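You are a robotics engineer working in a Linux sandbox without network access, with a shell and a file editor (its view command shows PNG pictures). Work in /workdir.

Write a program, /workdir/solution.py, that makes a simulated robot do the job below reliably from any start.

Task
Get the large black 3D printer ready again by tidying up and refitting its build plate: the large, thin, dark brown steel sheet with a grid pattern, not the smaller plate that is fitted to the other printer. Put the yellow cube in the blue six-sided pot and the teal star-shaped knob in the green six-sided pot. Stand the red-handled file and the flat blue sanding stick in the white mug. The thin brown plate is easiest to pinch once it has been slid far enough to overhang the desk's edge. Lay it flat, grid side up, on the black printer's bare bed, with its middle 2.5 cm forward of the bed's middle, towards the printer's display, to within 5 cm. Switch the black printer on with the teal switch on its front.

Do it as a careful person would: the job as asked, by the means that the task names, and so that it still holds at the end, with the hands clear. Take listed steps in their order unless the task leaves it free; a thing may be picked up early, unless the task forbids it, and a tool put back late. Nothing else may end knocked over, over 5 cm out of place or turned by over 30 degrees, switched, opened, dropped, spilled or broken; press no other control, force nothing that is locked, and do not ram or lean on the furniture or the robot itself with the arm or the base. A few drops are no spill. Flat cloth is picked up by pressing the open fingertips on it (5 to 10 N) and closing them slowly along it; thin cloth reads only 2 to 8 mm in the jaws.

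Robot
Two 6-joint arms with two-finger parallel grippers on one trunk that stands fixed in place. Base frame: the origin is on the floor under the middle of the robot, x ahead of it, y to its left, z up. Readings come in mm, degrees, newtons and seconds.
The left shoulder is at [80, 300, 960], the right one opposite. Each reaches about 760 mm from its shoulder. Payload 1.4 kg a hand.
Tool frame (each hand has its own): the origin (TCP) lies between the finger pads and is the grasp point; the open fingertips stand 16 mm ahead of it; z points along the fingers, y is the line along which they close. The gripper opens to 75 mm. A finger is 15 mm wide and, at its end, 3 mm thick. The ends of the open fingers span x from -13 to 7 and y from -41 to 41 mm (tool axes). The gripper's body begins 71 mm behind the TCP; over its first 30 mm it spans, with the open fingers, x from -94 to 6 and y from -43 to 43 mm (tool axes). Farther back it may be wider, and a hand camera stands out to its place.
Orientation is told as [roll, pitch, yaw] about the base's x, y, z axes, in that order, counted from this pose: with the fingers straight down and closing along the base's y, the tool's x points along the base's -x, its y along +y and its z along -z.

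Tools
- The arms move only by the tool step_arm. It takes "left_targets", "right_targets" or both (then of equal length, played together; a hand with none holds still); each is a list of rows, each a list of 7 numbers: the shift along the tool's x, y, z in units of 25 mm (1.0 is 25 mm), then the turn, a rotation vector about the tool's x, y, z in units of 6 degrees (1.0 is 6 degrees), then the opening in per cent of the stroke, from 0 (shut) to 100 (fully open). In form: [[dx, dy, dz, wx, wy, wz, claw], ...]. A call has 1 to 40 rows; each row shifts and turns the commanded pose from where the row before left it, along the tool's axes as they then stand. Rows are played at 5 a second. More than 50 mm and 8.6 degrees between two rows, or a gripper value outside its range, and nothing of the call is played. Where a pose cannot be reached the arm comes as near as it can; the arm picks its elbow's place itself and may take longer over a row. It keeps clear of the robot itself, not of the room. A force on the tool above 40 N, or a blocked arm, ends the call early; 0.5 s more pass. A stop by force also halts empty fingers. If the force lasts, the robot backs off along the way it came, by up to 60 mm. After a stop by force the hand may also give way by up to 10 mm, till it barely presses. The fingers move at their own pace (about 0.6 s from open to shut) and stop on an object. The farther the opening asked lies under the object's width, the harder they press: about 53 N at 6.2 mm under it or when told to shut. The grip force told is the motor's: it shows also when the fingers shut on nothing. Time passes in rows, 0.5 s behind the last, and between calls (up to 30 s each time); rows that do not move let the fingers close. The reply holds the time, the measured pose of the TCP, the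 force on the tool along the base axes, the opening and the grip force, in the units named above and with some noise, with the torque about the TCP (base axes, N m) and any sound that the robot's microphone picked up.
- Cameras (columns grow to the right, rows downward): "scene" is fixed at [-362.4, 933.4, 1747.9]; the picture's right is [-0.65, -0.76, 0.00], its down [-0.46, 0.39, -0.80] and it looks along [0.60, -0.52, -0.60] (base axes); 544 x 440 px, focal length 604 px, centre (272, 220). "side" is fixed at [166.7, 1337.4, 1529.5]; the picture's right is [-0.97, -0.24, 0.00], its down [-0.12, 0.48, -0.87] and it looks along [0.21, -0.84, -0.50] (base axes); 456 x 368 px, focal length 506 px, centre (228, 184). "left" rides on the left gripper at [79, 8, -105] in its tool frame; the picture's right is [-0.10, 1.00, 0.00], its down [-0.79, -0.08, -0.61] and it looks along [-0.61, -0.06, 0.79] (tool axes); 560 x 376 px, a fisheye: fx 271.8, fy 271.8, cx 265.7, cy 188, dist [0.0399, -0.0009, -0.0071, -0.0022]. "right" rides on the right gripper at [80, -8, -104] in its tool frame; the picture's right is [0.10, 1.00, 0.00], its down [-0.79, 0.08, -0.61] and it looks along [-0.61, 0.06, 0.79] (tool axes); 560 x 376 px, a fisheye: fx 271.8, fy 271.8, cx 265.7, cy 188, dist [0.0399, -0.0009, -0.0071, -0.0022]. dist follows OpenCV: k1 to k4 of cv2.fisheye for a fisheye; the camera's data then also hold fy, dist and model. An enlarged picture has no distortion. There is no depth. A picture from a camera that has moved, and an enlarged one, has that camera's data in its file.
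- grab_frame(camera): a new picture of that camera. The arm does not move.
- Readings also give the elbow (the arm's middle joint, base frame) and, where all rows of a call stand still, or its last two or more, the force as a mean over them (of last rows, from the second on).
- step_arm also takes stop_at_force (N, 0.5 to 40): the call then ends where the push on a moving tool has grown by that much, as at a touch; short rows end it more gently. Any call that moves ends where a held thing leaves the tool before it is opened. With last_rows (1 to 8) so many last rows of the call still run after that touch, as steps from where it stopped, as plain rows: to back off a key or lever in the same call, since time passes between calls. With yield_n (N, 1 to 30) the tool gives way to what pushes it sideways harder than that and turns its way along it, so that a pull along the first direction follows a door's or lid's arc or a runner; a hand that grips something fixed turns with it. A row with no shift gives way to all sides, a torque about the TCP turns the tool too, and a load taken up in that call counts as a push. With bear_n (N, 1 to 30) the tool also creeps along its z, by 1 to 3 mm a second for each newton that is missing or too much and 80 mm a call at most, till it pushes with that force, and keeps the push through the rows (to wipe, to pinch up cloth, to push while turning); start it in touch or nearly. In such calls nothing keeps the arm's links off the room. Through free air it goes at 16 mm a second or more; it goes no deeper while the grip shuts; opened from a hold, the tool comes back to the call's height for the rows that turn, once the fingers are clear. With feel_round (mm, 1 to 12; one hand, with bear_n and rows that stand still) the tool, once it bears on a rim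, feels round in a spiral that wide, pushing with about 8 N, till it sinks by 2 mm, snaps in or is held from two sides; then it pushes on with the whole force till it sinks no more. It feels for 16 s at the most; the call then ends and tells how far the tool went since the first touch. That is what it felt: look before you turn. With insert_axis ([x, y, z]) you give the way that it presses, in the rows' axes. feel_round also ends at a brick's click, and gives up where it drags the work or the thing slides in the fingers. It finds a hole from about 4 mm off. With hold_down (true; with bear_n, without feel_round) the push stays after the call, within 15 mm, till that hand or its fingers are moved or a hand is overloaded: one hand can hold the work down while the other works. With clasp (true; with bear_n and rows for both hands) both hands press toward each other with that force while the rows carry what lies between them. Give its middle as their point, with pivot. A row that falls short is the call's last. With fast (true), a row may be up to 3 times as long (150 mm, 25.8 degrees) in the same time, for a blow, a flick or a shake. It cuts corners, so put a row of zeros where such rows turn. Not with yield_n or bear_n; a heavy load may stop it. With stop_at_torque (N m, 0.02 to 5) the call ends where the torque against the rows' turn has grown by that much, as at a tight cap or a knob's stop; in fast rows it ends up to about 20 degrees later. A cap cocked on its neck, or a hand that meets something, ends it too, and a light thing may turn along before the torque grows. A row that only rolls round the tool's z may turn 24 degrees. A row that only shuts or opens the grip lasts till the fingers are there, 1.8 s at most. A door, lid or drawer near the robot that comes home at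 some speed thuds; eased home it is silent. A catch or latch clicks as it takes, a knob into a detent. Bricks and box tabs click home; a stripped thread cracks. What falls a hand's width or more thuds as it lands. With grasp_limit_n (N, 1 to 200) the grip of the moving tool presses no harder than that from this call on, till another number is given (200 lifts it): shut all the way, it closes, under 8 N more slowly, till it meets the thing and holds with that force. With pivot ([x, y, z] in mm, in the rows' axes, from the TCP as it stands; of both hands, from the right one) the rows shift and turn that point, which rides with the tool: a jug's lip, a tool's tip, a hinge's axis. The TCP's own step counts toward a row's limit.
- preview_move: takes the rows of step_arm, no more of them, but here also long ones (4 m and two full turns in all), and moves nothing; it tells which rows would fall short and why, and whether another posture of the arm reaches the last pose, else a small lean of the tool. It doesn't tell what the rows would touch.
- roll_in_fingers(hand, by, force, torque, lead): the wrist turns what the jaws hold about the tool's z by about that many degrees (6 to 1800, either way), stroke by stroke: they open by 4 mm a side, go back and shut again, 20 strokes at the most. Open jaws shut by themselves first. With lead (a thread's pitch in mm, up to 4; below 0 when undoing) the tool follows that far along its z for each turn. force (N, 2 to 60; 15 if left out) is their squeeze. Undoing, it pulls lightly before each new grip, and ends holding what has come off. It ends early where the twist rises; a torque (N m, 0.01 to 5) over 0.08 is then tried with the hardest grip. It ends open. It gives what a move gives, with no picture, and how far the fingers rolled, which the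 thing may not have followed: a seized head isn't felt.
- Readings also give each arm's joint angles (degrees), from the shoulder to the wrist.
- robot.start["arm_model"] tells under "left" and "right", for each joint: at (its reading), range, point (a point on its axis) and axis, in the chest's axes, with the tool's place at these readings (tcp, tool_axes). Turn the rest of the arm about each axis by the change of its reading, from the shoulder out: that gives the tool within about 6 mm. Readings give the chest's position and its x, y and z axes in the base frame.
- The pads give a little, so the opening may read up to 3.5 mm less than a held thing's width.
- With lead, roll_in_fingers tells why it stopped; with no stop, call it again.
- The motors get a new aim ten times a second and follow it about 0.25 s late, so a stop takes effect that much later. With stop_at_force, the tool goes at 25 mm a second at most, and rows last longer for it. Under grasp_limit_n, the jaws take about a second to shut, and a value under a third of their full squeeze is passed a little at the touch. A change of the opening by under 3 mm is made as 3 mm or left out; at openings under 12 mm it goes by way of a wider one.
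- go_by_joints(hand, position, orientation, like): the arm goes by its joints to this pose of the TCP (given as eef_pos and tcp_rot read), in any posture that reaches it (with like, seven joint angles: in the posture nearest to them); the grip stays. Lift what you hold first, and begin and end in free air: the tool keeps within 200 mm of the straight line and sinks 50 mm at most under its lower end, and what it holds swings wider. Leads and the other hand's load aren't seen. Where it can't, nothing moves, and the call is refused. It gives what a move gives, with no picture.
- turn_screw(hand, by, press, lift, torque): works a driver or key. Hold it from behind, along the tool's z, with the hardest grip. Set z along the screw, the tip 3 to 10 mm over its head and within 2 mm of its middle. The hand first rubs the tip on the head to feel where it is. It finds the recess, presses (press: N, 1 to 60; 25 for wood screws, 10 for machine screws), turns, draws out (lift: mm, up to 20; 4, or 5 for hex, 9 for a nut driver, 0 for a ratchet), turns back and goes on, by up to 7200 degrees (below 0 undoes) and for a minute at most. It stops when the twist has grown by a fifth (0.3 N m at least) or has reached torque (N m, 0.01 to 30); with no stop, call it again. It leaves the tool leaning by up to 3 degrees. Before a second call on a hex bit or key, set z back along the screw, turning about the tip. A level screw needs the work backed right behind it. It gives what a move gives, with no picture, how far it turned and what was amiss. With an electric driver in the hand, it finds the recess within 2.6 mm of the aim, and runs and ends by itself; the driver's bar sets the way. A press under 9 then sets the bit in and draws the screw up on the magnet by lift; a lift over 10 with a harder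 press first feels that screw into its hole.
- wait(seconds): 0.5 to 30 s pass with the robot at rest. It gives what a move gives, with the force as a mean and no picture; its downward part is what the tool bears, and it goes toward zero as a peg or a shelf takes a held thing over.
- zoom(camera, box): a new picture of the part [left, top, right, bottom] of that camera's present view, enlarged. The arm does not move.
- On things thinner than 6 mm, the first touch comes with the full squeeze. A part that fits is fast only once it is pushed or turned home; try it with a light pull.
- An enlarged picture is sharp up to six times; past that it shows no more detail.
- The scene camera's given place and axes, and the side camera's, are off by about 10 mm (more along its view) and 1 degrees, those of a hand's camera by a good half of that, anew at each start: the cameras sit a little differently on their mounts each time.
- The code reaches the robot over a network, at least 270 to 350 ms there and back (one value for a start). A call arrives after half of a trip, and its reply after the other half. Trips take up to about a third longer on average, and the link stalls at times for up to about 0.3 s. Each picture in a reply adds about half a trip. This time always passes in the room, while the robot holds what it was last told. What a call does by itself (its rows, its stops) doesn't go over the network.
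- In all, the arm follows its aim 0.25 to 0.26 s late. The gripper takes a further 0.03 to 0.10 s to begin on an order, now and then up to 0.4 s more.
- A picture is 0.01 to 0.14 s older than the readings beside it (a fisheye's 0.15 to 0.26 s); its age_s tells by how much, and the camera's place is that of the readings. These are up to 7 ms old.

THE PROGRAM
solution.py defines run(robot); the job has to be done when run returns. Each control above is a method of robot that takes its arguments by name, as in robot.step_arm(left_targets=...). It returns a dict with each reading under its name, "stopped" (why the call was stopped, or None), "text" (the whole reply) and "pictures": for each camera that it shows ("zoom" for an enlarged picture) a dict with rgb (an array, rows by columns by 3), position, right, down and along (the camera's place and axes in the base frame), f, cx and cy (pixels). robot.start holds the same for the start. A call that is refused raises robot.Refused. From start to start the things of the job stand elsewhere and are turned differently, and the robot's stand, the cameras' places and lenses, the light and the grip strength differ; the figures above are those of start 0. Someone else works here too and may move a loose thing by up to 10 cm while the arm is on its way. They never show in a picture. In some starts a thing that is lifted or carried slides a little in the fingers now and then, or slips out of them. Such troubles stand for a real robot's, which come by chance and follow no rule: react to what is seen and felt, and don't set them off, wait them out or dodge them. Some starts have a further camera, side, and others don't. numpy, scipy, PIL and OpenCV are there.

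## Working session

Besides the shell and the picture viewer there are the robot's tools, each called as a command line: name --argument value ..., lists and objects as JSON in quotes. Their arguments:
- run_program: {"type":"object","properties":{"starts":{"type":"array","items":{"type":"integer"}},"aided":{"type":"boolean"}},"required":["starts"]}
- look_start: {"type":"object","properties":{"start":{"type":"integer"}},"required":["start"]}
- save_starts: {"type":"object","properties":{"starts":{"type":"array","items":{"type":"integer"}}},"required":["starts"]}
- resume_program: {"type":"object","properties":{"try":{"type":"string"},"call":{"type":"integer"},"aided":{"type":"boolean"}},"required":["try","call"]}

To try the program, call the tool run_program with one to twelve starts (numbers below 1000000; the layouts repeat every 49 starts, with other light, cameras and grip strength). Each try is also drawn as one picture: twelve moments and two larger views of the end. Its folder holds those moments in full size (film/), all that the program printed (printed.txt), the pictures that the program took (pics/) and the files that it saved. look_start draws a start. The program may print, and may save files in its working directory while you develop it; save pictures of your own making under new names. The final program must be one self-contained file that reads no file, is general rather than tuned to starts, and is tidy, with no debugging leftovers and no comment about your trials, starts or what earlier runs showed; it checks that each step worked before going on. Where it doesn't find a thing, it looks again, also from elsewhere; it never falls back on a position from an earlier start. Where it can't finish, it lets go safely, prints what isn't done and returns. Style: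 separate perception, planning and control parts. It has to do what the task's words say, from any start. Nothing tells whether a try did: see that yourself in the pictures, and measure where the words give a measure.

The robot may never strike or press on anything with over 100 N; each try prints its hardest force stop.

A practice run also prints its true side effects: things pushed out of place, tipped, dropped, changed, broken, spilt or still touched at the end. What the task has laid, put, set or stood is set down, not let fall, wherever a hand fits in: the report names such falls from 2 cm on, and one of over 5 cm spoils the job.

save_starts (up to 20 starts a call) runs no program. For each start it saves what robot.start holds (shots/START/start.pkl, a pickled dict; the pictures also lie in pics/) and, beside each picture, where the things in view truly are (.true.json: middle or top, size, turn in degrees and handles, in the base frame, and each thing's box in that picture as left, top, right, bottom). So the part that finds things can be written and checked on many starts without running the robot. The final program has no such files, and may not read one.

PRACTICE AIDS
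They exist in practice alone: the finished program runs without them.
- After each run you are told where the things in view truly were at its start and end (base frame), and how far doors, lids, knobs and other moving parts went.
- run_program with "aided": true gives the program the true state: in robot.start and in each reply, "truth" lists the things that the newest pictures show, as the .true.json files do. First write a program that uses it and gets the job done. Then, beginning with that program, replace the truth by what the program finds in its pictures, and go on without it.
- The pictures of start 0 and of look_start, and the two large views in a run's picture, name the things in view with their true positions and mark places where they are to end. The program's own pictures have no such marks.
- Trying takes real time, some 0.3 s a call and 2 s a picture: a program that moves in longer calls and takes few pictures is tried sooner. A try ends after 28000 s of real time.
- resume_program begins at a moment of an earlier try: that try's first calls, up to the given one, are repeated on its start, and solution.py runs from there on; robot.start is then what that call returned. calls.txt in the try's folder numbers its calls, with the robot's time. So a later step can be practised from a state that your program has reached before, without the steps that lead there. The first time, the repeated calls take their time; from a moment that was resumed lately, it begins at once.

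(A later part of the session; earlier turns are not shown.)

```bash
cd /workdir; cat src/20_camera.py src/30_things.py
```

```text
# ======================================================================================
# Perception: pictures and self-calibration
# ======================================================================================


def jacobian(function, at, step=0.01):
    here = function(at)
    return here, np.array([(function(at + change) - here) / step for change in step * np.eye(len(at))]).T


def robust_fit(residuals, start, prior, scale, rounds=3):
    """Least squares that discounts outliers, drawn to zero by the prior's information."""
    values = np.array(start, float)
    for _ in range(rounds):
        errors, slopes = jacobian(residuals, values)
        weights = 1 / (scale ** 2 + errors ** 2)
        information = slopes.T @ (weights[:, None] * slopes)
        values -= np.linalg.solve(information + prior, slopes.T @ (weights * errors) + prior @ values)
    return values, information


class Lens:
    """A hand camera's fisheye; pixel centres have whole coordinates."""

    def __init__(self, picture):
        self.focal, self.bend = picture["f"], np.array(picture["dist"])
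        self.centre = np.array([picture["cx"], picture["cy"]]) - 0.5
        self.shape = picture["rgb"].shape[:2]
        offsets = np.dstack(np.meshgrid(np.arange(self.shape[1]), np.arange(self.shape[0]))) - self.centre
        radius = np.linalg.norm(offsets, axis=-1) + 1e-9
        angles = np.linspace(0.0, 1.4, 500)
        angle = np.interp(radius, self.radius(angles), angles)
        self.rays = np.dstack([offsets * (np.sin(angle) / radius)[..., None], np.cos(angle)])
        self.lit = angle < 1.03

    def radius(self, angle):
        capped = np.minimum(angle, 1.4) ** 2
        return self.focal * angle * np.polyval([*self.bend[::-1], 1.0], capped)

    def project(self, points):
        aside = np.hypot(points[..., 0], points[..., 1]) + 1e-9
        scale = self.radius(np.arctan2(aside, points[..., 2])) / aside
        return points[..., :2] * scale[..., None] + self.centre

    def paint(self, parts):
        """Mask of convex parts that are given in the camera's frame."""
        mask = np.zeros(self.shape, np.uint8)
        for part in parts:
            middles = (part[:, None] + part[None, ::max(1, len(part) // 8)]).reshape(-1, 3) / 2
            hull = cv2.convexHull(np.round(16 * self.project(np.r_[part, middles])).astype(np.int32))
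            cv2.fillConvexPoly(mask, hull, 1, shift=4)
        return mask > 0


def grown(mask, pixels):
    disc = cv2.getStructuringElement(cv2.MORPH_ELLIPSE, (2 * pixels + 1, 2 * pixels + 1))
    return cv2.dilate(mask.astype(np.uint8), disc) > 0


def sample(image, pixels, outside=0.0):
    return map_coordinates(image, [pixels[..., 1], pixels[..., 0]], order=1, cval=outside, output=np.float32)


class View:
    """A hand camera's picture, with its estimated pose and the pixels that the gripper leaves free."""

    def __init__(self, side, lens, rgb, joints, opening):
        self.side, self.lens, self.joints, self.opening = side, lens, joints, opening
        self.rgb = cv2.GaussianBlur(rgb.astype(np.float32), (0, 0), 0.7)
        self.warmth = self.rgb[..., 0] - self.rgb[..., 2]
        self.hue, self.saturation, self.value = cv2.split(cv2.cvtColor(self.rgb, cv2.COLOR_RGB2HSV))
        self.wood = self.coloured(4, 26, 0.33) & (self.warmth > 28)
        self.light = float(np.median(self.value[self.wood])) if self.wood.sum() > 500 else 130.0
        self.pale = (self.saturation < 0.36) & (self.value > 0.45 * self.light) & ~self.wood
        self.pose = self.mount = self.free = None
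        self.saw_plate = False

    def place(self, camera, mount):
        self.pose, self.mount = camera, mount
        gripper = self.lens.paint([apply(inverse(mount), part) for part in gripper_parts(self.opening)])
        self.free = self.lens.lit & ~grown(gripper, 3)

    def hide(self, parts):
        self.free = self.free & ~grown(self.paint(parts), 4)

    def coloured(self, first_hue, last_hue, saturation, value=18):
        return (((self.hue - first_hue) % 360 <= (last_hue - first_hue) % 360)
                & (self.saturation > saturation) & (self.value > value))

    def project(self, points):
        return self.lens.project(apply(inverse(self.pose), points))

    def paint(self, parts):
        back = inverse(self.pose)
        return self.lens.paint([apply(back, part) for part in parts])

    def shows(self, points):
        """The share of the points that lie in the free part of the picture."""
        return float(np.mean(sample(self.free, self.project(points))))

    def hit(self, rays, height):
        """Where rays, given in the camera's frame, meet a level plane."""
        rays = rays @ self.pose[:3, :3].T
        reach = (height - self.pose[2, 3]) / np.minimum(rays[..., 2], -0.01)
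        return self.pose[:3, 3] + rays * reach[..., None]


@dataclass
class Fit:
    """Result of fitting an outline: six numbers, their information, and which points showed and fitted."""

    change: np.ndarray
    information: np.ndarray
    shown: np.ndarray
    good: np.ndarray

    @property
    def share(self):
        return self.good.sum() / max(1, self.shown.sum())


def fit_outline(lens, image, free, outline, camera_at, spread, reaches, least_rise=18.0):
    """Lay an outline on the image's rises; camera_at turns the fit's numbers into the camera's pose."""
    points, runs = outline
    prior, change = np.linalg.inv(spread), np.zeros(6)

    def pixels(six, of):
        return lens.project(apply(inverse(camera_at(six)), of))

    for reach in reaches:
        places = pixels(change, points)
        along = pixels(change, points + 0.5 * runs) - places
        outward = np.c_[along[:, 1], -along[:, 0]] / (np.linalg.norm(along, axis=1)[:, None] + 1e-9)
        steps = np.arange(-reach - 1.5, reach + 1.6, 0.5)
        line = places[:, None] + steps[None, :, None] * outward[:, None]
        values = np.where(sample(free, line) > 0.99, sample(image, line), np.nan)
        rise = np.nan_to_num(values[:, 4:] - values[:, :-4])
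        top = np.argmax(rise[:, 1:-1], axis=1) + 1
        before, peak, after = (rise[np.arange(len(top)), top + k] for k in (-1, 0, 1))
        offsets = steps[top + 2] + 0.25 * np.clip((before - after) / (before - 2 * peak + after - 1e-6), -2, 2)
        edges = places + offsets[:, None] * outward
        found, shown = (peak > least_rise) & (before > 0) & (after > 0), sample(free, places) > 0.99
        if found.sum() < 12:
            return Fit(change, np.zeros((6, 6)), shown, np.zeros_like(found))

        def misses(six):
            return np.sum((pixels(six, points) - edges) * outward, axis=1)

        change, information = robust_fit(lambda six: misses(six)[found], change, prior, max(0.5, reach / 7))
    return Fit(change, information, shown, found & shown & (np.abs(misses(change)) < 0.9))


def sides_found(outline, fit):
    return int(np.sum(np.unique(outline[1][fit.good], axis=0, return_counts=True)[1] >= 8))


class Calibration:
    """Kalman filter for both arms' errors and the plate's pose, fed by the plate's and fingers' outlines.

    An arm's numbers: joint offsets (6), camera mount (6), sag (3), shift (3) and tilt (2) of its root.
    """

    ARM_MEAN = np.r_[np.zeros(12), 0.08, 0.06, 0.2, np.zeros(5)]
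    ARM_SPREAD = np.r_[0.7, 1.2, 1.2, 2.8, 1.8, 2.8, [5.0] * 3, [0.7] * 3, 0.05, 0.08, 0.3, 6.0, 6.0, 12.0, 0.6, 0.6]
    VIEW_NOISE = np.diag(np.r_[[1.0] * 3, [0.18] * 3] ** 2)
    SLOTS = {"left": slice(0, 20), "right": slice(20, 40)}
    PLATE = slice(40, 43)

    def __init__(self, kinematics, mounts):
        self.kinematics, self.mounts = kinematics, mounts
        self.state = np.r_[self.ARM_MEAN, self.ARM_MEAN, np.zeros(3)]
        self.spread = np.diag(np.r_[self.ARM_SPREAD, self.ARM_SPREAD, np.ones(3)] ** 2)

    def _root(self, side, errors):
        root = self.kinematics[side].root
        return pose(root + errors[15:18], rot(*errors[18:20])) @ pose(-root)

    def _offsets(self, side, errors, joints):
        return errors[:6] + np.r_[0.0, errors[12:15] * self.kinematics[side].gravity_torques(joints), 0.0, 0.0]

    def tool(self, side, joints, state=None):
        """True pose of the tool at these joint readings."""
        errors = (self.state if state is None else state)[self.SLOTS[side]]
        return self._root(side, errors) @ self.kinematics[side].forward(joints + self._offsets(side, errors, joints))

    def joints(self, side, tool):
        """Joint readings for a true pose, and the room left to the arm's limits there."""
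        errors, arm = self.state[self.SLOTS[side]], self.kinematics[side]
        true = arm.solve(inverse(self._root(side, errors)) @ tool)
        joints = true - self._offsets(side, errors, true)
        return joints, min(arm.margin(joints), arm.margin(true) + 4)

    def mount(self, side, state=None):
        return self.mounts[side] @ nudge((self.state if state is None else state)[self.SLOTS[side]][6:12])

    def camera(self, side, joints, state=None):
        return self.tool(side, joints, state) @ self.mount(side, state)

    def plate(self, state=None):
        x, y, yaw = (self.state if state is None else state)[self.PLATE]
        return pose((x, y, DESK), rot(z=yaw))

    def put_plate(self, frame, shift=25.0, turn=6.0):
        """Forget what was known of the plate, and take it to lie about here."""
        self.state[self.PLATE] = *frame[:2, 3], heading(frame[:2, 0])
        self.spread[self.PLATE, :] = self.spread[:, self.PLATE] = 0.0
        self.spread[self.PLATE, self.PLATE] = np.diag([shift ** 2, shift ** 2, turn ** 2])

    def expect(self, predict, noise):
        """A pose that depends on the state, and the covariance of a nudge on it."""
        frame = predict(self.state)
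        _, slopes = jacobian(lambda state: difference(frame, predict(state)), self.state)
        return frame, slopes @ self.spread @ slopes.T + noise

    def learn(self, predict, noise, measured, information):
        state, noise = self.state, noise + np.linalg.inv(information + 1e-7 * np.eye(6))
        for _ in range(2):
            miss, slopes = jacobian(lambda trial: difference(measured, predict(trial)), state)
            gain = self.spread @ slopes.T @ np.linalg.inv(slopes @ self.spread @ slopes.T + noise)
            state = self.state + gain @ (slopes @ (state - self.state) - miss)
        keep = np.eye(len(state)) - gain @ slopes
        self.state, self.spread = state, keep @ self.spread @ keep.T + gain @ noise @ gain.T

    def use_fingers(self, views):
        """Find the camera's place on the hand from views of the open fingers against the desk."""
        side, lens, noise = views[0].side, views[0].lens, np.diag(np.r_[[0.5] * 3, [0.1] * 3] ** 2)
        warmest = np.max([view.warmth for view in views], axis=0)

        def predict(state):
            return self.mount(side, state)

        mount, spread = self.expect(predict, noise)
        fit = fit_outline(lens, warmest, lens.lit, finger_outline(views[0].opening),
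                          lambda six: mount @ nudge(six), spread, (26, 14, 8, 4, 2))
        if fit.share > 0.55:
            self.learn(predict, noise, mount @ nudge(fit.change), fit.information)
        return fit.share > 0.55

    def use_plate(self, view):
        """Refine everything by the plate's outline, if the view shows it where it should be."""
        def predict(state):
            return inverse(self.plate(state)) @ self.camera(view.side, view.joints, state)

        camera, spread = self.expect(predict, self.VIEW_NOISE)
        doubt = math.sqrt(np.trace(spread[:3, :3]) + 16 * np.trace(spread[3:, 3:]))
        reaches = [reach for reach in (26, 15, 8) if reach < 2.2 * doubt] + [5, 3, 2]
        outline = plate_outline()
        fit = fit_outline(view.lens, view.warmth, view.free, outline, lambda six: camera @ nudge(six), spread, reaches)
        view.saw_plate = (fit.good.sum() >= 30 and fit.share > 0.5 and sides_found(outline, fit) >= 2 + (doubt > 45)
                          and fit.change @ np.linalg.solve(spread, fit.change) < 45)
        if view.saw_plate:
            fitted = camera @ nudge(fit.change)
            self.learn(predict, self.VIEW_NOISE, fitted, fit.information)
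            view.place(self.plate() @ fitted, self.mount(view.side))
        return view.saw_plate

    def place(self, view):
        view.place(self.camera(view.side, view.joints), self.mount(view.side))


# ======================================================================================
# Perception: things
# ======================================================================================

PLAIN_BLADE = 100.0
LYING = np.diag(np.array([25.0, 25.0, 0.05, 0.05, 0.05, 20.0]) ** 2)
STANDING_FAST = np.diag(np.array([25.0, 25.0, 2.0, 0.3, 0.3, 2.0]) ** 2)
HELD = np.diag(np.array([8.0, 1.0, 2.0, 1.0, 6.0, 1.5]) ** 2)


def silhouette(parts, eye):
    """Points on the outline of convex parts as seen from the eye, and the direction in which it runs."""
    along = np.concatenate(parts).mean(axis=0) - eye
    right = np.cross(along, (0.3, 0.7, 0.1))
    axes = np.array([axis / np.linalg.norm(axis) for axis in (right, np.cross(along, right), along)])

    def flat(points):
        seen = (points - eye) @ axes.T
        return np.float32(1000 * seen[:, :2] / seen[:, 2:])

    hulls = [part[cv2.convexHull(flat(part), returnPoints=False).ravel()] for part in parts]
    points, runs = [], []
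    for hull in hulls:
        others = [flat(other) for other in hulls if other is not hull]
        for start, end in zip(hull, np.roll(hull, -1, axis=0)):
            count = math.ceil(np.linalg.norm(end - start) / 2.5)
            edge = start + (np.arange(count)[:, None] + 0.5) / count * (end - start)
            for point, place in zip(edge, flat(edge).tolist()):
                if all(cv2.pointPolygonTest(other, place, False) < 0 for other in others):
                    points.append(point)
                    runs.append((end - start) / np.linalg.norm(end - start))
    return np.array(points), np.array(runs)


def colour_mask(view, kind):
    return (binary_fill_holes(view.coloured(*kind.colour)) if kind.colour else view.pale) & view.free


def painted(view, kind, frame):
    return view.paint([apply(frame, part) for part in kind.parts]) & view.free


def fit_thing(view, kind, frame, spread=LYING):
    """Refine a thing's pose by its outline; give the pose and a quality from 0 to 1."""
    mask = colour_mask(view, kind)
    own = mask & painted(view, kind, frame)
    if own.sum() < 25:
        return frame, 0.0
    if kind.weights:
        unlike = view.rgb @ np.float32(kind.weights)
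    else:
        tint = np.median(view.rgb[own], axis=0)
        unlike = np.linalg.norm(np.cross(view.rgb, tint / np.linalg.norm(tint)), axis=-1)
    for reaches in ((12, 8), (5, 3), (2,)):
        camera = inverse(frame) @ view.pose
        fit = fit_outline(view.lens, unlike, view.free, silhouette(kind.face or kind.parts, camera[:3, 3]),
                          lambda six: inverse(nudge(six)) @ camera, spread, reaches, least_rise=7.0)
        frame = frame @ nudge(fit.change)
    body = painted(view, kind, frame)
    filled = (mask & body).sum() / max(1, body.sum())
    quality = fit.share * min(1.0, filled / (0.75 if kind.colour else 0.9)) ** 2 * min(1.0, fit.shown.mean() / 0.5)
    if kind.is_rod:
        end = kind.parts[0][:, 0].max()
        beyond = box_points((-end - 11, -end - 7, end + 7, end + 11), (0,), (kind.height / 2,))
        quality *= 1 - 1.2 * sample(mask, view.project(apply(frame, beyond))).mean()
    return frame, quality


def colour_spots(view, kind, foot):
    """Rough poses of a thing from the patches of its colour."""
    mask = cv2.morphologyEx(colour_mask(view, kind).astype(np.uint8), cv2.MORPH_OPEN, np.ones((3, 3), np.uint8))
    count, labels, stats, _ = cv2.connectedComponentsWithStats(mask)
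    for label in range(1, count):
        if stats[label, cv2.CC_STAT_AREA] < 40:
            continue
        hits = view.hit(view.lens.rays[labels == label], foot + kind.middle[2])
        centre = (hits.mean(axis=0) + np.median(hits, axis=0)) / 2
        if kind.is_rod:
            along = np.r_[np.linalg.eigh(np.cov(hits[:, :2].T))[1][:, 1], 0.0]
            half = kind.parts[0][:, 0].max()
            ends = np.percentile((hits - centre) @ along, (0.5, 99.5)) + (half, -half)
            frames = [pose(centre + end * along, rot(z=heading(along))) @ pose(-kind.middle) for end in ends]
        else:
            frames = [pose(centre, rot(z=turn)) @ pose(-kind.middle) for turn in np.unique(kind.period * np.arange(3) / 3)]
        if np.linalg.norm(centre - view.pose[:3, 3]) < 750:
            yield from (frame for frame in frames if 0.3 < len(hits) / max(1, painted(view, kind, frame).sum()) < 2.2)


def mug_spots(view):
    """Rough poses of upright pale cylinders with wood beside and before them."""
    grid = np.array([(x, y, DESK) for x in range(250, 1000, 8) for y in range(-100, 850, 8)])
    away = (grid - view.pose[:3, 3]) * (1, 1, 0)
    away /= np.linalg.norm(away, axis=1, keepdims=True) + 1e-9
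    aside = np.cross(away, UP)

    def share(mask, offsets):
        points = [grid + a * aside + b * away + c * UP for a, b, c in offsets]
        return sample(mask & view.free, view.project(np.array(points))).mean(axis=0)

    inside = share(view.pale, [*itertools.product((-28, 0, 28), (0,), (10, 45, 80)), (0, -28, 5), (0, 28, 90)])
    outside = share(view.wood, [*itertools.product((-48, 48), (0,), (0, 40, 80)), (0, -48, 0), (-34, -34, 0), (34, -34, 0)])
    score = inside * outside
    for _ in range(2):
        best = grid[score.argmax()]
        if score.max() > 0.35:
            yield pose(best)
        score[np.linalg.norm(grid - best, axis=1) < 25] = 0.0


def blade_contrast(view, frame):
    """How plainly a file's blade shows ahead of its handle."""
    grid = box_points(np.arange(42.0, 118.0, 3.0), np.arange(-10.0, 10.1, 1.0), (6.0,)).reshape(-1, 21, 3)
    pixels = view.project(apply(frame, grid))
    rows = (sample(view.free, pixels) > 0.99).all(axis=1)
    if rows.sum() < 4:
        return None
    colours = np.dstack([sample(view.rgb[..., channel], pixels[rows]) for channel in range(3)])
    return float(np.abs(np.median(np.diff(colours, axis=1), axis=0)).sum())


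def with_blade(view, frame, before):
    """Turn a file's frame so that x points along its blade; None if no blade can be there."""
    ways = [frame, frame @ pose(rotation=rot(z=180))]
    if before is not None and min(gap(before, way) for way in ways) < 30:
        return min(ways, key=lambda way: gap(before, way))
    seen = [blade_contrast(view, way) for way in ways]
    scores = [PLAIN_BLADE if contrast is None else contrast for contrast in seen]
    return ways[int(np.argmax(scores))] if max(scores) >= PLAIN_BLADE > 0.7 * min(scores) and any(seen) else None


def find(view, kind, before=None, within=math.inf):
    """Pose and quality of the best match for a thing that stands on the desk or the plate."""
    starts = mug_spots(view) if kind is MUG else colour_spots(view, kind, PLATE_TOP if kind in HOLDERS else DESK)
    if before is not None:
        starts = itertools.chain([before], (start for start in starts if apart(start, before) < within))
    best, most = None, 0.0
    for start in starts:
        frame, quality = fit_thing(view, kind, start, STANDING_FAST if kind is PRINTER else LYING)
        if kind is FILE:
            frame = with_blade(view, frame, before)
        elif before is not None and kind.period:
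            turn = difference(before, frame)[5]
            frame = frame @ pose(rotation=rot(z=wrap(turn, kind.period) - turn))
        if frame is not None and quality > most:
            best, most = frame, quality
        if most > 0.85:
            break
    return best, most


def find_in_hand(view, kind, tool, held):
    """A held rod's pose in the tool's frame; it may have slid along itself or turned between the jaws."""
    pivot = apply(inverse(held), (0.0, 0.0, TIP / 2))
    fits = [fit_thing(view, kind, tool @ held @ pose(pivot, rot(y=turn)) @ pose(-pivot + (slide, 0, 0)), HELD)
            for slide, turn in ((0, 0), (-14, 0), (14, 0), (0, 18), (0, -18))]
    frame, quality = fits[0] if fits[0][1] > 0.75 else max(fits, key=lambda fit: fit[1])
    return inverse(tool) @ frame if quality > 0.45 else held


def shows_inside(view, kind, frame):
    """Whether a thing's colour shows in the mouth of its holder, which stands at the frame."""
    holder = HOLDERS[kind]
    mouth = drum(holder.radius, holder.height, holder.height + 12) if holder is MUG else ring(27.0, holder.height, 16)
    region = view.paint([apply(frame, mouth)])
    return (colour_mask(view, kind) & region).sum() > (0.012 if holder is MUG else 0.05) * region.sum() > 0


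def switch_travel(view, printer):
    """How far the teal switch stands from its off position, or None if it does not show."""
    panel = printer @ PANEL
    camera = inverse(panel) @ view.pose
    rays = view.lens.rays[colour_mask(view, KNOB)] @ camera[:3, :3].T
    hits = camera[:3, 3] + rays * ((1.0 - camera[2, 3]) / np.minimum(rays[:, 2:], -0.01))
    near = hits[(np.abs(hits[:, 0]) < 16) & (np.abs(hits[:, 1] + SWITCH_TRAVEL / 2) < 22)]
    return -float(near[:, 1].mean()) if len(near) > 30 else None


def plate_spots(view):
    """Rough poses of dark rectangles of the plate's size that have wood round them, the best first."""
    cell, cells = 5.0, 260
    depth, width = round(SHEET_DEPTH / cell), round(SHEET_WIDTH / cell)
    offsets = np.dstack([cell * (np.moveaxis(np.indices((cells, cells)), 0, -1) - cells / 2), np.zeros((cells, cells))])
    dark = (view.saturation < 0.4) & (0.24 * view.light < view.value) & ~view.wood
    spots = []
    for yaw in np.arange(-40.0, 41.0, 4.0):
        grid = apply(pose((500.0, 100.0, DESK), rot(z=yaw)), offsets)
        pixels = view.project(grid)
        sheet, wood, free = (sample(mask & view.free, pixels) for mask in (dark, view.wood, view.free))
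        sides = []
        for axis, half, size in ((0, depth // 2, (width, 1)), (1, width // 2, (1, depth))):
            for sign in (-1, 1):
                edge = np.roll(sheet, sign * 2, axis) * np.roll(wood, -sign, axis)
                edge = cv2.dilate(edge, np.ones((3, 3), np.uint8))
                sides.append(np.roll(cv2.blur(edge, size), -sign * half, axis))
        score = np.sqrt(sides).mean(axis=0) - 2 * cv2.blur(free - sheet, (width - 6, depth - 6))
        spots.append((score.max(), pose(grid[np.unravel_index(score.argmax(), score.shape)], rot(z=yaw))))
    return [frame for score, frame in sorted(spots, key=lambda spot: -spot[0])[:3] if score > 0.25]


def plate_on_bed(view, expected):
    """Pose of the plate on the black bed, by its brighter outline; None if it does not show there."""
    camera, outline = inverse(expected) @ view.pose, plate_outline()
    fit = fit_outline(view.lens, -view.rgb[..., 1], view.free, outline, lambda six: inverse(nudge(six)) @ camera,
                      np.diag(np.array([20.0, 12.0, 3.0, 0.4, 0.4, 3.0]) ** 2), (20, 12, 7, 4, 2), least_rise=5.0)
    return expected @ nudge(fit.change) if fit.good.sum() >= 30 and sides_found(outline, fit) >= 2 else None


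class Scene:
    """The latest pose of each thing, as the views have shown it."""

    SURE = 0.52

    def __init__(self, calibration):
        self.calibration, self.frames, self.stowed = calibration, {}, set()
        self.plate_on_desk, self.surveying = False, True

    def take(self, view):
        """Refine the calibration and the view's pose by the plate, and follow the plate if it has moved."""
        calibration = self.calibration
        if self.plate_on_desk and not calibration.use_plate(view):
            if view.shows(apply(calibration.plate(), plate_outline()[0])) > 0.6:
                self.seek_plate(view)

    def seek_plate(self, view):
        calibration = self.calibration
        kept = calibration.state.copy(), calibration.spread.copy()
        for frame in plate_spots(view):
            calibration.put_plate(frame)
            if calibration.use_plate(view):
                self.plate_on_desk = True
                return True
        calibration.state, calibration.spread = kept
        return False

    def notice(self, kind, views, within=math.inf):
        """Take the best sighting of a thing in the views; tell whether there is one."""
        frame, quality = max((find(view, kind, self.frames.get(kind), within) for view in views), key=lambda seen: seen[1])
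        if quality > self.SURE:
            self.frames[kind] = frame
        return quality > self.SURE
```

```bash
cd /workdir; cat src/40_planning.py src/45_plans.py src/50_control.py
```

```text
# ======================================================================================
# Planning
# ======================================================================================


def block(frame, xs, ys, zs, radius=0.0):
    """An upright obstacle: a box in a level frame, its sides pushed out by the radius."""
    middle = apply(frame, (np.mean(xs), np.mean(ys), np.mean(zs)))
    return np.r_[middle, frame[:2, 0], np.ptp(xs) / 2, np.ptp(ys) / 2, np.ptp(zs) / 2, radius]


def post(at, radius, top):
    return block(pose((at[0], at[1], 0.0)), (0, 0), (0, 0), (DESK - 50, top), radius)


ROBOT_BODY = [block(pose(), (-90, 172), (-445, 445), (825, 895)), post((-40, 0), 45, 2000),
              post((60, 300), 60, 1010), post((60, -300), 60, 1010)]
HAND_BALLS = np.array([*([x, y, -87, 17] for x in (-78, -44, -10) for y in (-33, 0, 33)),
                       [-44, 0, -118, 33], [-44, 0, -145, 33], [82, 0, -107, 23], [35, 0, -120, 11]], float)


def finger_balls(opening):
    half = opening / 2
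    edges = ((2, 1, 13, 4), (2, 2, 0, 5), (1, 4, -15, 6), (-1, 7, -30, 9), (-5, 11, -52, 14),
             (-12, 1, 7, 4), (-22, 2, -8, 5), (-33, 4, -28, 7), (-45, 9, -52, 13))
    return np.array([[x, side * (half + y), z, radius] for x, y, z, radius in edges for side in (-1, 1)], float)


def distances(balls, blocks):
    """For each ball, its distance from the nearest obstacle."""
    blocks = np.asarray(blocks)
    x, y, z = np.moveaxis(balls[:, None, :3] - blocks[:, :3], -1, 0)
    cos, sin = blocks[:, 3:5].T
    outside = np.maximum(np.abs([x * cos + y * sin, y * cos - x * sin]) - blocks[:, 5:7].T[:, None], 0.0)
    aside, above = np.hypot(*outside) - blocks[:, 8], np.abs(z) - blocks[:, 7]
    apart = np.where((aside > 0) & (above > 0), np.hypot(aside, above), np.maximum(aside, above))
    return apart.min(axis=1) - balls[:, 3]


class Planner:
    """Chooses poses and paths of one arm that are in reach and clear of the obstacles."""

    def __init__(self, calibration, side, blocks, opening=FULL_OPENING, load=()):
        self.calibration, self.side, self.kinematics = calibration, side, calibration.kinematics[side]
        self.things, self.blocks = list(blocks), ROBOT_BODY + list(blocks)
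        self.near = np.r_[finger_balls(opening), np.reshape(load, (-1, 4))]

    def holding(self, opening, load=()):
        return Planner(self.calibration, self.side, self.things, opening, load)

    def azimuth(self, point):
        return heading(point[:2] - self.kinematics.root[:2])

    def clearance(self, joints, touching=False):
        """Free millimetres round the hand and forearm; touching lets fingers and load meet the desk."""
        tool = self.calibration.tool(self.side, joints)
        read, (elbow, wrist, hand), axis = self.kinematics.chain(joints)
        links = apply(tool @ inverse(read), [(elbow + wrist) / 2, wrist, hand, hand - 62 * axis])
        own = np.r_[self.near, HAND_BALLS]
        balls = np.r_[np.c_[apply(tool, own[:, :3]), own[:, 3]], np.c_[links, (42, 46, 40, 40)]]
        heights = balls[:, 2] - balls[:, 3] - DESK
        room = distances(balls, self.blocks)
        if touching:
            heights[:len(self.near)] = np.inf
            room[:len(self.near)] += 8.0
        return min(room.min(), heights.min())

    def penalty(self, poses, touching):
        total = 0.0
        for tool in poses:
            joints, margin = self.calibration.joints(self.side, tool)
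            room = self.clearance(joints, touching) if margin >= 3 else -1.0
            if room < 4:
                return math.inf
            total = max(total, 1.5 * max(0.0, 9 - margin) + max(0.0, 18 - room))
        return total

    def best(self, options, touching=False, accept=None):
        """The cheapest feasible of options, each a cost and a list of poses; None if there is none."""
        least, chosen = math.inf, None
        for cost, poses in sorted(options, key=lambda option: option[0]):
            if cost >= least:
                break
            cost += self.penalty(poses, touching)
            if cost < least and (accept is None or accept(poses)):
                least, chosen = cost, poses
        return chosen

    def line(self, start, end):
        """Joint waypoints along the straight way between two poses."""
        parts = max(1, math.ceil(gap(start, end) / 15))
        return [self.calibration.joints(self.side, between(start, end, part / parts))[0] for part in range(1, parts + 1)]

    def route(self, start, end):
        """Joint waypoints from one posture to another, raised as far as it takes to stay clear."""
        def raised(joints, by):
            return np.clip(joints + by * np.array([0, -1, 0, 0.5, 0, 0]), Kinematics.LOW + 3, Kinematics.HIGH - 3)

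        ends = [self.clearance(joints) for joints in (start, end)]
        most, chosen = -math.inf, None
        for first, second in sorted(itertools.product((0, 5, 11, 20, 32), repeat=2), key=sum):
            corners = [start, raised(start, first), raised(end, second), end]
            path = np.concatenate([np.linspace(a, b, 2 + int(np.abs(b - a).max() / 3))[1:]
                                   for a, b in zip(corners, corners[1:])])
            spare = min(self.clearance(joints) - min(25.0, *(room - 1 + np.abs(joints - at).max()
                                                             for room, at in zip(ends, (start, end))))
                        for joints in path)
            if spare > most:
                most, chosen = spare, path
            if spare >= 0:
                break
        return chosen if most > -18 else None

    def viewpoint(self, target, distance, pitch=5.0, turn=0.0, angle=18.0, asides=(0.0,)):
        """A pose that shows the target from a distance, this angle away from the fingers' direction."""
        target = np.asarray(target, float)
        seen = self.calibration.mount(self.side)[:3, 3]
        options = []
        for tilt, swing, scale, aside in itertools.product((0, 8, -8, 16, 25, 35, 45), (0, 15, -15, 35, -35),
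                                                           (1, 0.85, 1.2), asides):
            axes = hand_axes(self.azimuth(target) + turn + swing, pitch + tilt)
            ray = rot(y=-angle) @ rot(x=aside) @ UP
            options.append((abs(tilt) + 0.4 * abs(swing) + 60 * abs(scale - 1),
                            [pose(target - axes @ (seen + scale * distance * ray), axes)]))
        chosen = self.best(options)
        return chosen and chosen[0]


def touching_with(point, axes, at):
    """The pose with these axes whose point, given in the tool's frame, lies at a place."""
    return pose(at - axes @ np.asarray(point, float), axes)


def backed(tool, by):
    return tool @ pose((0.0, 0.0, -by))


def carried(balls, frame):
    return np.c_[apply(frame, balls[:, :3]), balls[:, 3]]
RODS_IN_MUG = object()


def obstacles(scene, without=()):
    """Blocks for all that is known to stand on the desk; a guard over what has not been seen yet."""
    blocks = []
    for kind, frame in scene.frames.items():
        if kind in without or kind in scene.stowed:
            continue
        if kind is PRINTER:
            boxes = (PRINTER_PANEL, PRINTER_BED, *PRINTER_BOXES)
            blocks += [block(frame, *box) for box in boxes if box not in without]
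        else:
            blocks.append(block(frame, kind.span, (0, 0), (-50, kind.height), kind.radius))
    if MUG in scene.frames:
        blocks.append(post(scene.frames[MUG][:3, 3], MUG_HANDLE_REACH, DESK + MUG_HANDLE_TOP))
    if scene.stowed & {FILE, STICK} and RODS_IN_MUG not in without:
        blocks.append(post(scene.frames[MUG][:3, 3], 62.0, DESK + 155))
    if not {BLUE_POT, GREEN_POT, MUG} <= set(scene.frames) and scene.surveying:
        blocks.append(block(pose(), (200, 950), (-900, 900), (DESK, DESK + 100)))
    if PRINTER not in scene.frames:
        blocks.append(block(pose(), (545, 950), (-900, 20), (DESK, DESK + 600)))
    return blocks


def spread_for(kind):
    """The jaws' opening on the way to a thing."""
    return kind.width + 22.0


def plan_pinch(planner, kind, frame):
    """Poses before and at a shallow pinch of the cube, or of the knob by its hub."""
    azimuth, facing = planner.azimuth(frame[:3, 3]), heading(frame[:2, 0])
    yaws = facing + np.arange(0, 360, 90) if kind is CUBE else azimuth + np.array([0, 25, -25, 50, -50, 90, -90])
    pad, height = ((-3, 0, 10), 19.0) if kind is CUBE else ((-1, 0, 11), 21.0)
    options = []
    for yaw, pitch in itertools.product(yaws, (20, 10, 30, 0, 42, 55)):
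        grasp = touching_with(pad, hand_axes(yaw, pitch), apply(frame, (0, 0, height)))
        options.append((0.15 * abs(wrap(yaw - azimuth)) + 0.6 * abs(pitch - 20), [backed(grasp, 55), grasp]))
    return planner.best(options, touching=True)


def plan_drop(planner, pot, held):
    """Poses above and deep in a pot for the small thing that is held."""
    azimuth = planner.azimuth(pot[:3, 3])
    level = math.degrees(math.atan2(-held[0, 2], -held[2, 2]))
    options = []
    for swing, tilt in itertools.product((0, 20, -20, 45, -45, 80, -80), (0, 10, -10, 20, -20, 32)):
        drop = touching_with(held[:3, 3], hand_axes(azimuth + swing, level + tilt), apply(pot, (0, 0, FLOOR + 15)))
        options.append((0.1 * abs(swing) + abs(tilt), [shifted(drop, 62 * UP), drop]))
    return planner.best(options)


def plan_rod_grasp(planner, kind, frame, accept):
    """Poses before and at a grasp near one end of a rod, its free end on the camera's side."""
    turned = frame @ pose(rotation=rot(z=180))
    holds = ([(frame, 0, 0), (frame, 12, 4), (frame, -14, 4), (frame, 24, 9)] if kind is FILE
             else [(way, x, cost) for way in (frame, turned) for x, cost in ((-52, 0), (-38, 6))])
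    options = []
    for (way, x, cost), pitch, lean in itertools.product(holds, (-18, -26, -9, 0, 10, 20), (0, 10, -10, 20, -20)):
        yaw = heading(-way[:2, 0])
        axes = hand_axes(yaw, pitch, lean)
        lowest = (-4, 0, TIP) if pitch <= 0 else (FINGER_FACE, 0, TIP)
        height = (1.5 if kind is FILE else -0.5) + 0.2 * abs(lean)
        grasp = touching_with(lowest, axes, apply(way, (x, 0, height)))
        effort = 0.5 * abs(pitch + 18) + 2 * abs(lean) + 0.05 * abs(wrap(yaw - planner.azimuth(way[:3, 3])))
        options.append((cost + effort, [backed(grasp, 60), grasp]))
    return planner.best(options, touching=True, accept=lambda poses: accept(rod_in_hand(kind, poses[1], frame)))


def rod_in_hand(kind, tool, frame):
    """A rod's frame in the tool's, with x towards its free end and its sides flat against the jaws."""
    held = inverse(tool) @ frame
    along = held[:3, 0] * (1, 0, 1) * (np.sign(held[0, 0]) if kind is STICK else 1.0)
    along /= np.linalg.norm(along)
    middle = apply(held, (0, 0, kind.height / 2)) * (1, 0, 1)
    axes = np.array([along, (0.0, -1.0, 0.0), np.cross(along, (0.0, -1.0, 0.0))]).T
    return pose(middle, axes) @ pose((0, 0, -kind.height / 2))


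def plan_standing(planner, kind, mug, held, crowded):
    """Poses that stand a held rod in the mug: before it, over it, on its floor, and drawn back.

    The first rod is leant to one side, which leaves room for the next on the robot's side of it.
    """
    azimuth, depth = planner.azimuth(mug[:3, 3]), MUG.height - FLOOR
    foot, upright = apply(held, (kind.span[1], 0, kind.height / 2)), 90 - math.degrees(math.atan2(held[2, 0], held[0, 0]))
    options = []
    for swing, tilt, lean in itertools.product((0, 15, -15, 32, -32, 50, -50), (0, -8, 8, -16, 16, 24),
                                               (0,) if crowded else (13, -13, 0)):
        axes = hand_axes(azimuth + swing, upright + tilt, lean)
        down = axes @ held[:3, 0]
        nearer = min(16.0, 22 - depth / 2 * math.tan(math.radians(abs(tilt)))) if crowded else 0.0
        ahead = rot(z=azimuth + swing)[:, 0]
        middle = apply(mug, (0, 0, FLOOR + depth / 2)) - nearer * ahead
        over, stood = (touching_with(foot, axes, middle + down * rise / down[2]) for rise in (depth / 2 + 18, 2 - depth / 2))
        cost = 0.15 * abs(swing) + 0.8 * abs(tilt) + (12 if not crowded and not lean else 0)
        options.append((cost, [shifted(over, 8 * UP - 65 * ahead), over, stood, shifted(backed(stood, 60), 30 * UP)]))
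    return planner.best(options, touching=True)


def plate_balls():
    points = plate_outline()[0][::6]
    return np.c_[points, np.full(len(points), 1.0)]


def tab_grips(yaws=(90, -90)):
    """Costs and tool poses, in the plate's frame, for pinching its tab from above."""
    for yaw, pitch in itertools.product(yaws, (0, 12, -12, 24, -22, 35)):
        lowest = (-4, 0, TIP) if pitch < 0 else (FINGER_FACE, 0, TIP) if pitch else (0, 0, TIP)
        yield 0.3 * abs(pitch), touching_with(lowest, hand_axes(yaw, pitch), np.array([TAB_X, 0.0, -2.0]))


def at_tab(printer, x, y, height, lean=0.0):
    """The plate's pose when its tab is at this place in the printer's frame, its far edge raised by the lean."""
    return printer @ pose((x, y, height), rot(y=-lean)) @ pose((-TAB_X, 0, 0))


def plan_slide(planner, plate, goal):
    """Poses above and on the tab, and on and above it once the plate has been slid to the goal."""
    options = [(cost, [shifted(plate @ grip, 55 * UP), plate @ grip, between(plate, goal, 0.5) @ grip, goal @ grip,
                       shifted(goal @ grip, 55 * UP)]) for cost, grip in tab_grips()]
    return planner.best(options, touching=True)


def plan_carry(planner, plate, printer):
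    """Poses above and on the tab, then those that take the plate up, across, in and down on to the bed.

    Where the arm is too short to lay it level, the plate goes in with its far edge raised, and may end
    short of its goal, but with its middle well over the bed.
    """
    start = apply(inverse(printer) @ plate, (TAB_X, 0, 0))
    front, high = UPRIGHTS_FRONT - 35 - SHEET_DEPTH / 2 + TAB_X, BED_HEIGHT + 22
    lifted = at_tab(printer, min(start[0], front), start[1], high, 3.0)
    way = [between(shifted(plate, 25 * UP), lifted, part) for part in (0.0, 0.5, 1.0)]
    way += [at_tab(printer, front, y, high, 3.0) for y in ((start[1] + BED_Y) / 2, BED_Y)]
    options = []
    for (cost, grip), short, lean in itertools.product(tab_grips(), (0, 12, 25, 38, 50), (2, 5, 8, 11)):
        x = SHEET_GOAL_X + TAB_X - short
        resting = BED_HEIGHT - (BED_FRONT - x) * math.tan(math.radians(lean))
        last = [at_tab(printer, x, BED_Y, resting + rise, lean) for rise in (20.0, -3.0)]
        options.append((cost + 0.5 * short + 2.5 * lean,
                        [shifted(plate @ grip, 55 * UP), plate @ grip, *(frame @ grip for frame in way + last),
                         shifted(backed(last[1] @ grip, 30), (-12, 0, 0))]))
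    return planner.best(options, touching=True)


def plan_handover(left, right, plate, printer):
    """The left hand's slide to a place where the plate overhangs the desk's edge and the right can take it."""
    now = apply(inverse(printer) @ plate, (TAB_X, 0, 0))
    nearest = PRINTER_SIDE + SHEET_WIDTH / 2 + 22
    for overhang, further in itertools.product((20, 45, 0), (0, 30, 70, -10)):
        goal = at_tab(printer, DESK_EDGE - overhang, min(nearest + further, max(now[1], nearest - 15)), 0.0)
        goal[2, 3] = DESK
        slide = plan_slide(left, plate, goal)
        if slide and plan_carry(right, goal, printer):
            return slide
    return None


def plan_push(planner, plate, printer):
    """Poses that push the plate home on the bed, with a finger against each half of its tab."""
    goal = at_tab(printer, SHEET_GOAL_X + TAB_X, apply(inverse(printer) @ plate, (TAB_X, 0, 0))[1], BED_HEIGHT)
    options = []
    for pitch in (38, 45, 31):
        press = touching_with((-19, 0, 3), hand_axes(0, pitch), np.array([TAB_X - TAB_DEPTH / 2, 0.0, TAB_HEIGHT / 2]))
        before, after = (frame @ shifted(press, (-22, 0, 0)) for frame in (plate, goal))
        options.append((abs(pitch - 38), [shifted(before, 45 * UP), before, goal @ press, after, shifted(after, 45 * UP)]))
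    return planner.best(options, touching=True)


def plan_switch(planner, printer, travel, beyond):
    """Poses of the shut fingers off the panel, beside the switch, past its on position, and off again."""
    options = []
    for pitch, swing in itertools.product((42, 50, 34, 26, 58), (0, 12, -12)):
        axes = hand_axes(heading(printer[:2, 0]) + swing, pitch)
        start, end = SWITCH_WIDTH / 2 + 11 - travel, SWITCH_WIDTH / 2 + 3 - SWITCH_TRAVEL
        places = ((start, 30.0), (start, -2.0), (end - beyond, -2.0), (end + 4, -2.0), (end + 4, 30.0))
        options.append((abs(pitch - 42) + abs(swing),
                        [touching_with((-5, 0, TIP), axes, apply(printer @ PANEL, (-1.0, y, out))) for y, out in places]))
    return planner.best(options, touching=True)
# ======================================================================================
# Control
# ======================================================================================


class Trouble(Exception):
    """A step did not go as planned."""


def read_pose(reply, side):
    roll, pitch, yaw = reply[side + "_tcp_rot"]
    return pose(reply[side + "_eef_pos"], rot(z=yaw) @ rot(y=pitch) @ rot(x=roll) @ FINGERS_DOWN)


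def camera_pose(picture):
    left, _, right = np.linalg.svd(np.array([picture["right"], picture["down"], picture["along"]]).T)
    return pose(picture["position"], left @ right)


class Arm:
    """Drives one arm along joint paths, making up for the play that friction leaves in its joints."""

    PLAY = np.array([0.17, 0.5, 0.48, 0.29, 0.33, 0.29])

    def __init__(self, robot, side, calibration):
        self.robot, self.side, self.calibration = robot, side, calibration
        self.kinematics = calibration.kinematics[side]
        self.lens = Lens(robot.start["pictures"][side])
        self._take(robot.start)
        self.aim, self.way, self.opening = self.reading, np.zeros(6), FULL_OPENING

    def _take(self, reply):
        self.reply = reply
        self.reading = read_pose(reply, self.side)
        self.joints = self.kinematics.solve(self.reading)
        self.width = reply[self.side + "_grip_width"]

    @property
    def pose(self):
        return self.calibration.tool(self.side, self.joints)

    @property
    def offset(self):
        """How far the command lies beyond the joints, play aside: the mark of a load or a touch."""
        return self.kinematics.solve(self.aim) - self.joints - self.PLAY * self.way

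    def _send(self, aims, **options):
        rows = []
        for aim in aims:
            start, parts = self.aim, max(1, math.ceil(gap(self.aim, aim) / 42))
            for part in range(1, parts + 1):
                goal = between(start, aim, part / parts)
                step = difference(self.aim, goal)
                rows.append([*(step[:3] / 25).tolist(), *(step[3:] / 6).tolist(), 100 * self.opening / FULL_OPENING])
                self.aim = goal
        for first in range(0, len(rows), 40):
            reply = self.robot.step_arm(**{self.side + "_targets": rows[first:first + 40]}, **options)
            self._take(reply)
            if reply["stopped"] or gap(self.aim, self.reading) > 45:
                self.aim, self.way = self.reading, np.zeros(6)
                raise Trouble(f"the {self.side} arm was stopped: {reply['stopped']}")

    def follow(self, path, speed=180.0, offset=0.0, **options):
        """Go through joint waypoints, easing in and out; the speed is in millimetres a second."""
        path = np.array([self.joints, *path])
        if min(self.kinematics.margin(joints) for joints in path[1:]) < 0.7:
            raise Trouble(f"the way is out of the {self.side} arm's reach")
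        poses = [self.kinematics.forward(joints) for joints in path]
        marks = np.cumsum([0.0] + [gap(a, b) + 1e-6 for a, b in zip(poses, poses[1:])])
        for count in itertools.count(2):
            ramp = np.arange(count) + 0.6
            shares = np.minimum(1.0, np.minimum(ramp / 2.5, ramp[::-1] / 3))
            if marks[-1] / shares.sum() <= speed / 5:
                break
        aims, last = [], self.joints
        for mark in marks[-1] * np.cumsum(shares) / shares.sum():
            joints = np.array([np.interp(mark, marks, column) for column in path.T])
            moved = np.abs(joints - last) > 0.06
            self.way, last = np.where(moved, np.sign(joints - last), self.way), np.where(moved, joints, last)
            aims.append(self.kinematics.forward(joints + offset + self.PLAY * self.way))
        self._send(aims, **options)

    def settle(self, joints, within=1.5, tries=2):
        for _ in range(tries):
            if gap(self.reading, self.kinematics.forward(joints)) <= within:
                break
            self.follow([joints], offset=self.offset)

    def grip(self, opening, **options):
        self.opening = float(np.clip(opening, 0.0, FULL_OPENING))
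        self._send([self.aim], **options)

    def look(self):
        picture = self.robot.grab_frame(camera=self.side)["pictures"][self.side]
        tool = camera_pose(picture) @ inverse(self.calibration.mounts[self.side])
        view = View(self.side, self.lens, picture["rgb"], self.kinematics.solve(tool), self.width)
        self.calibration.place(view)
        return view
```

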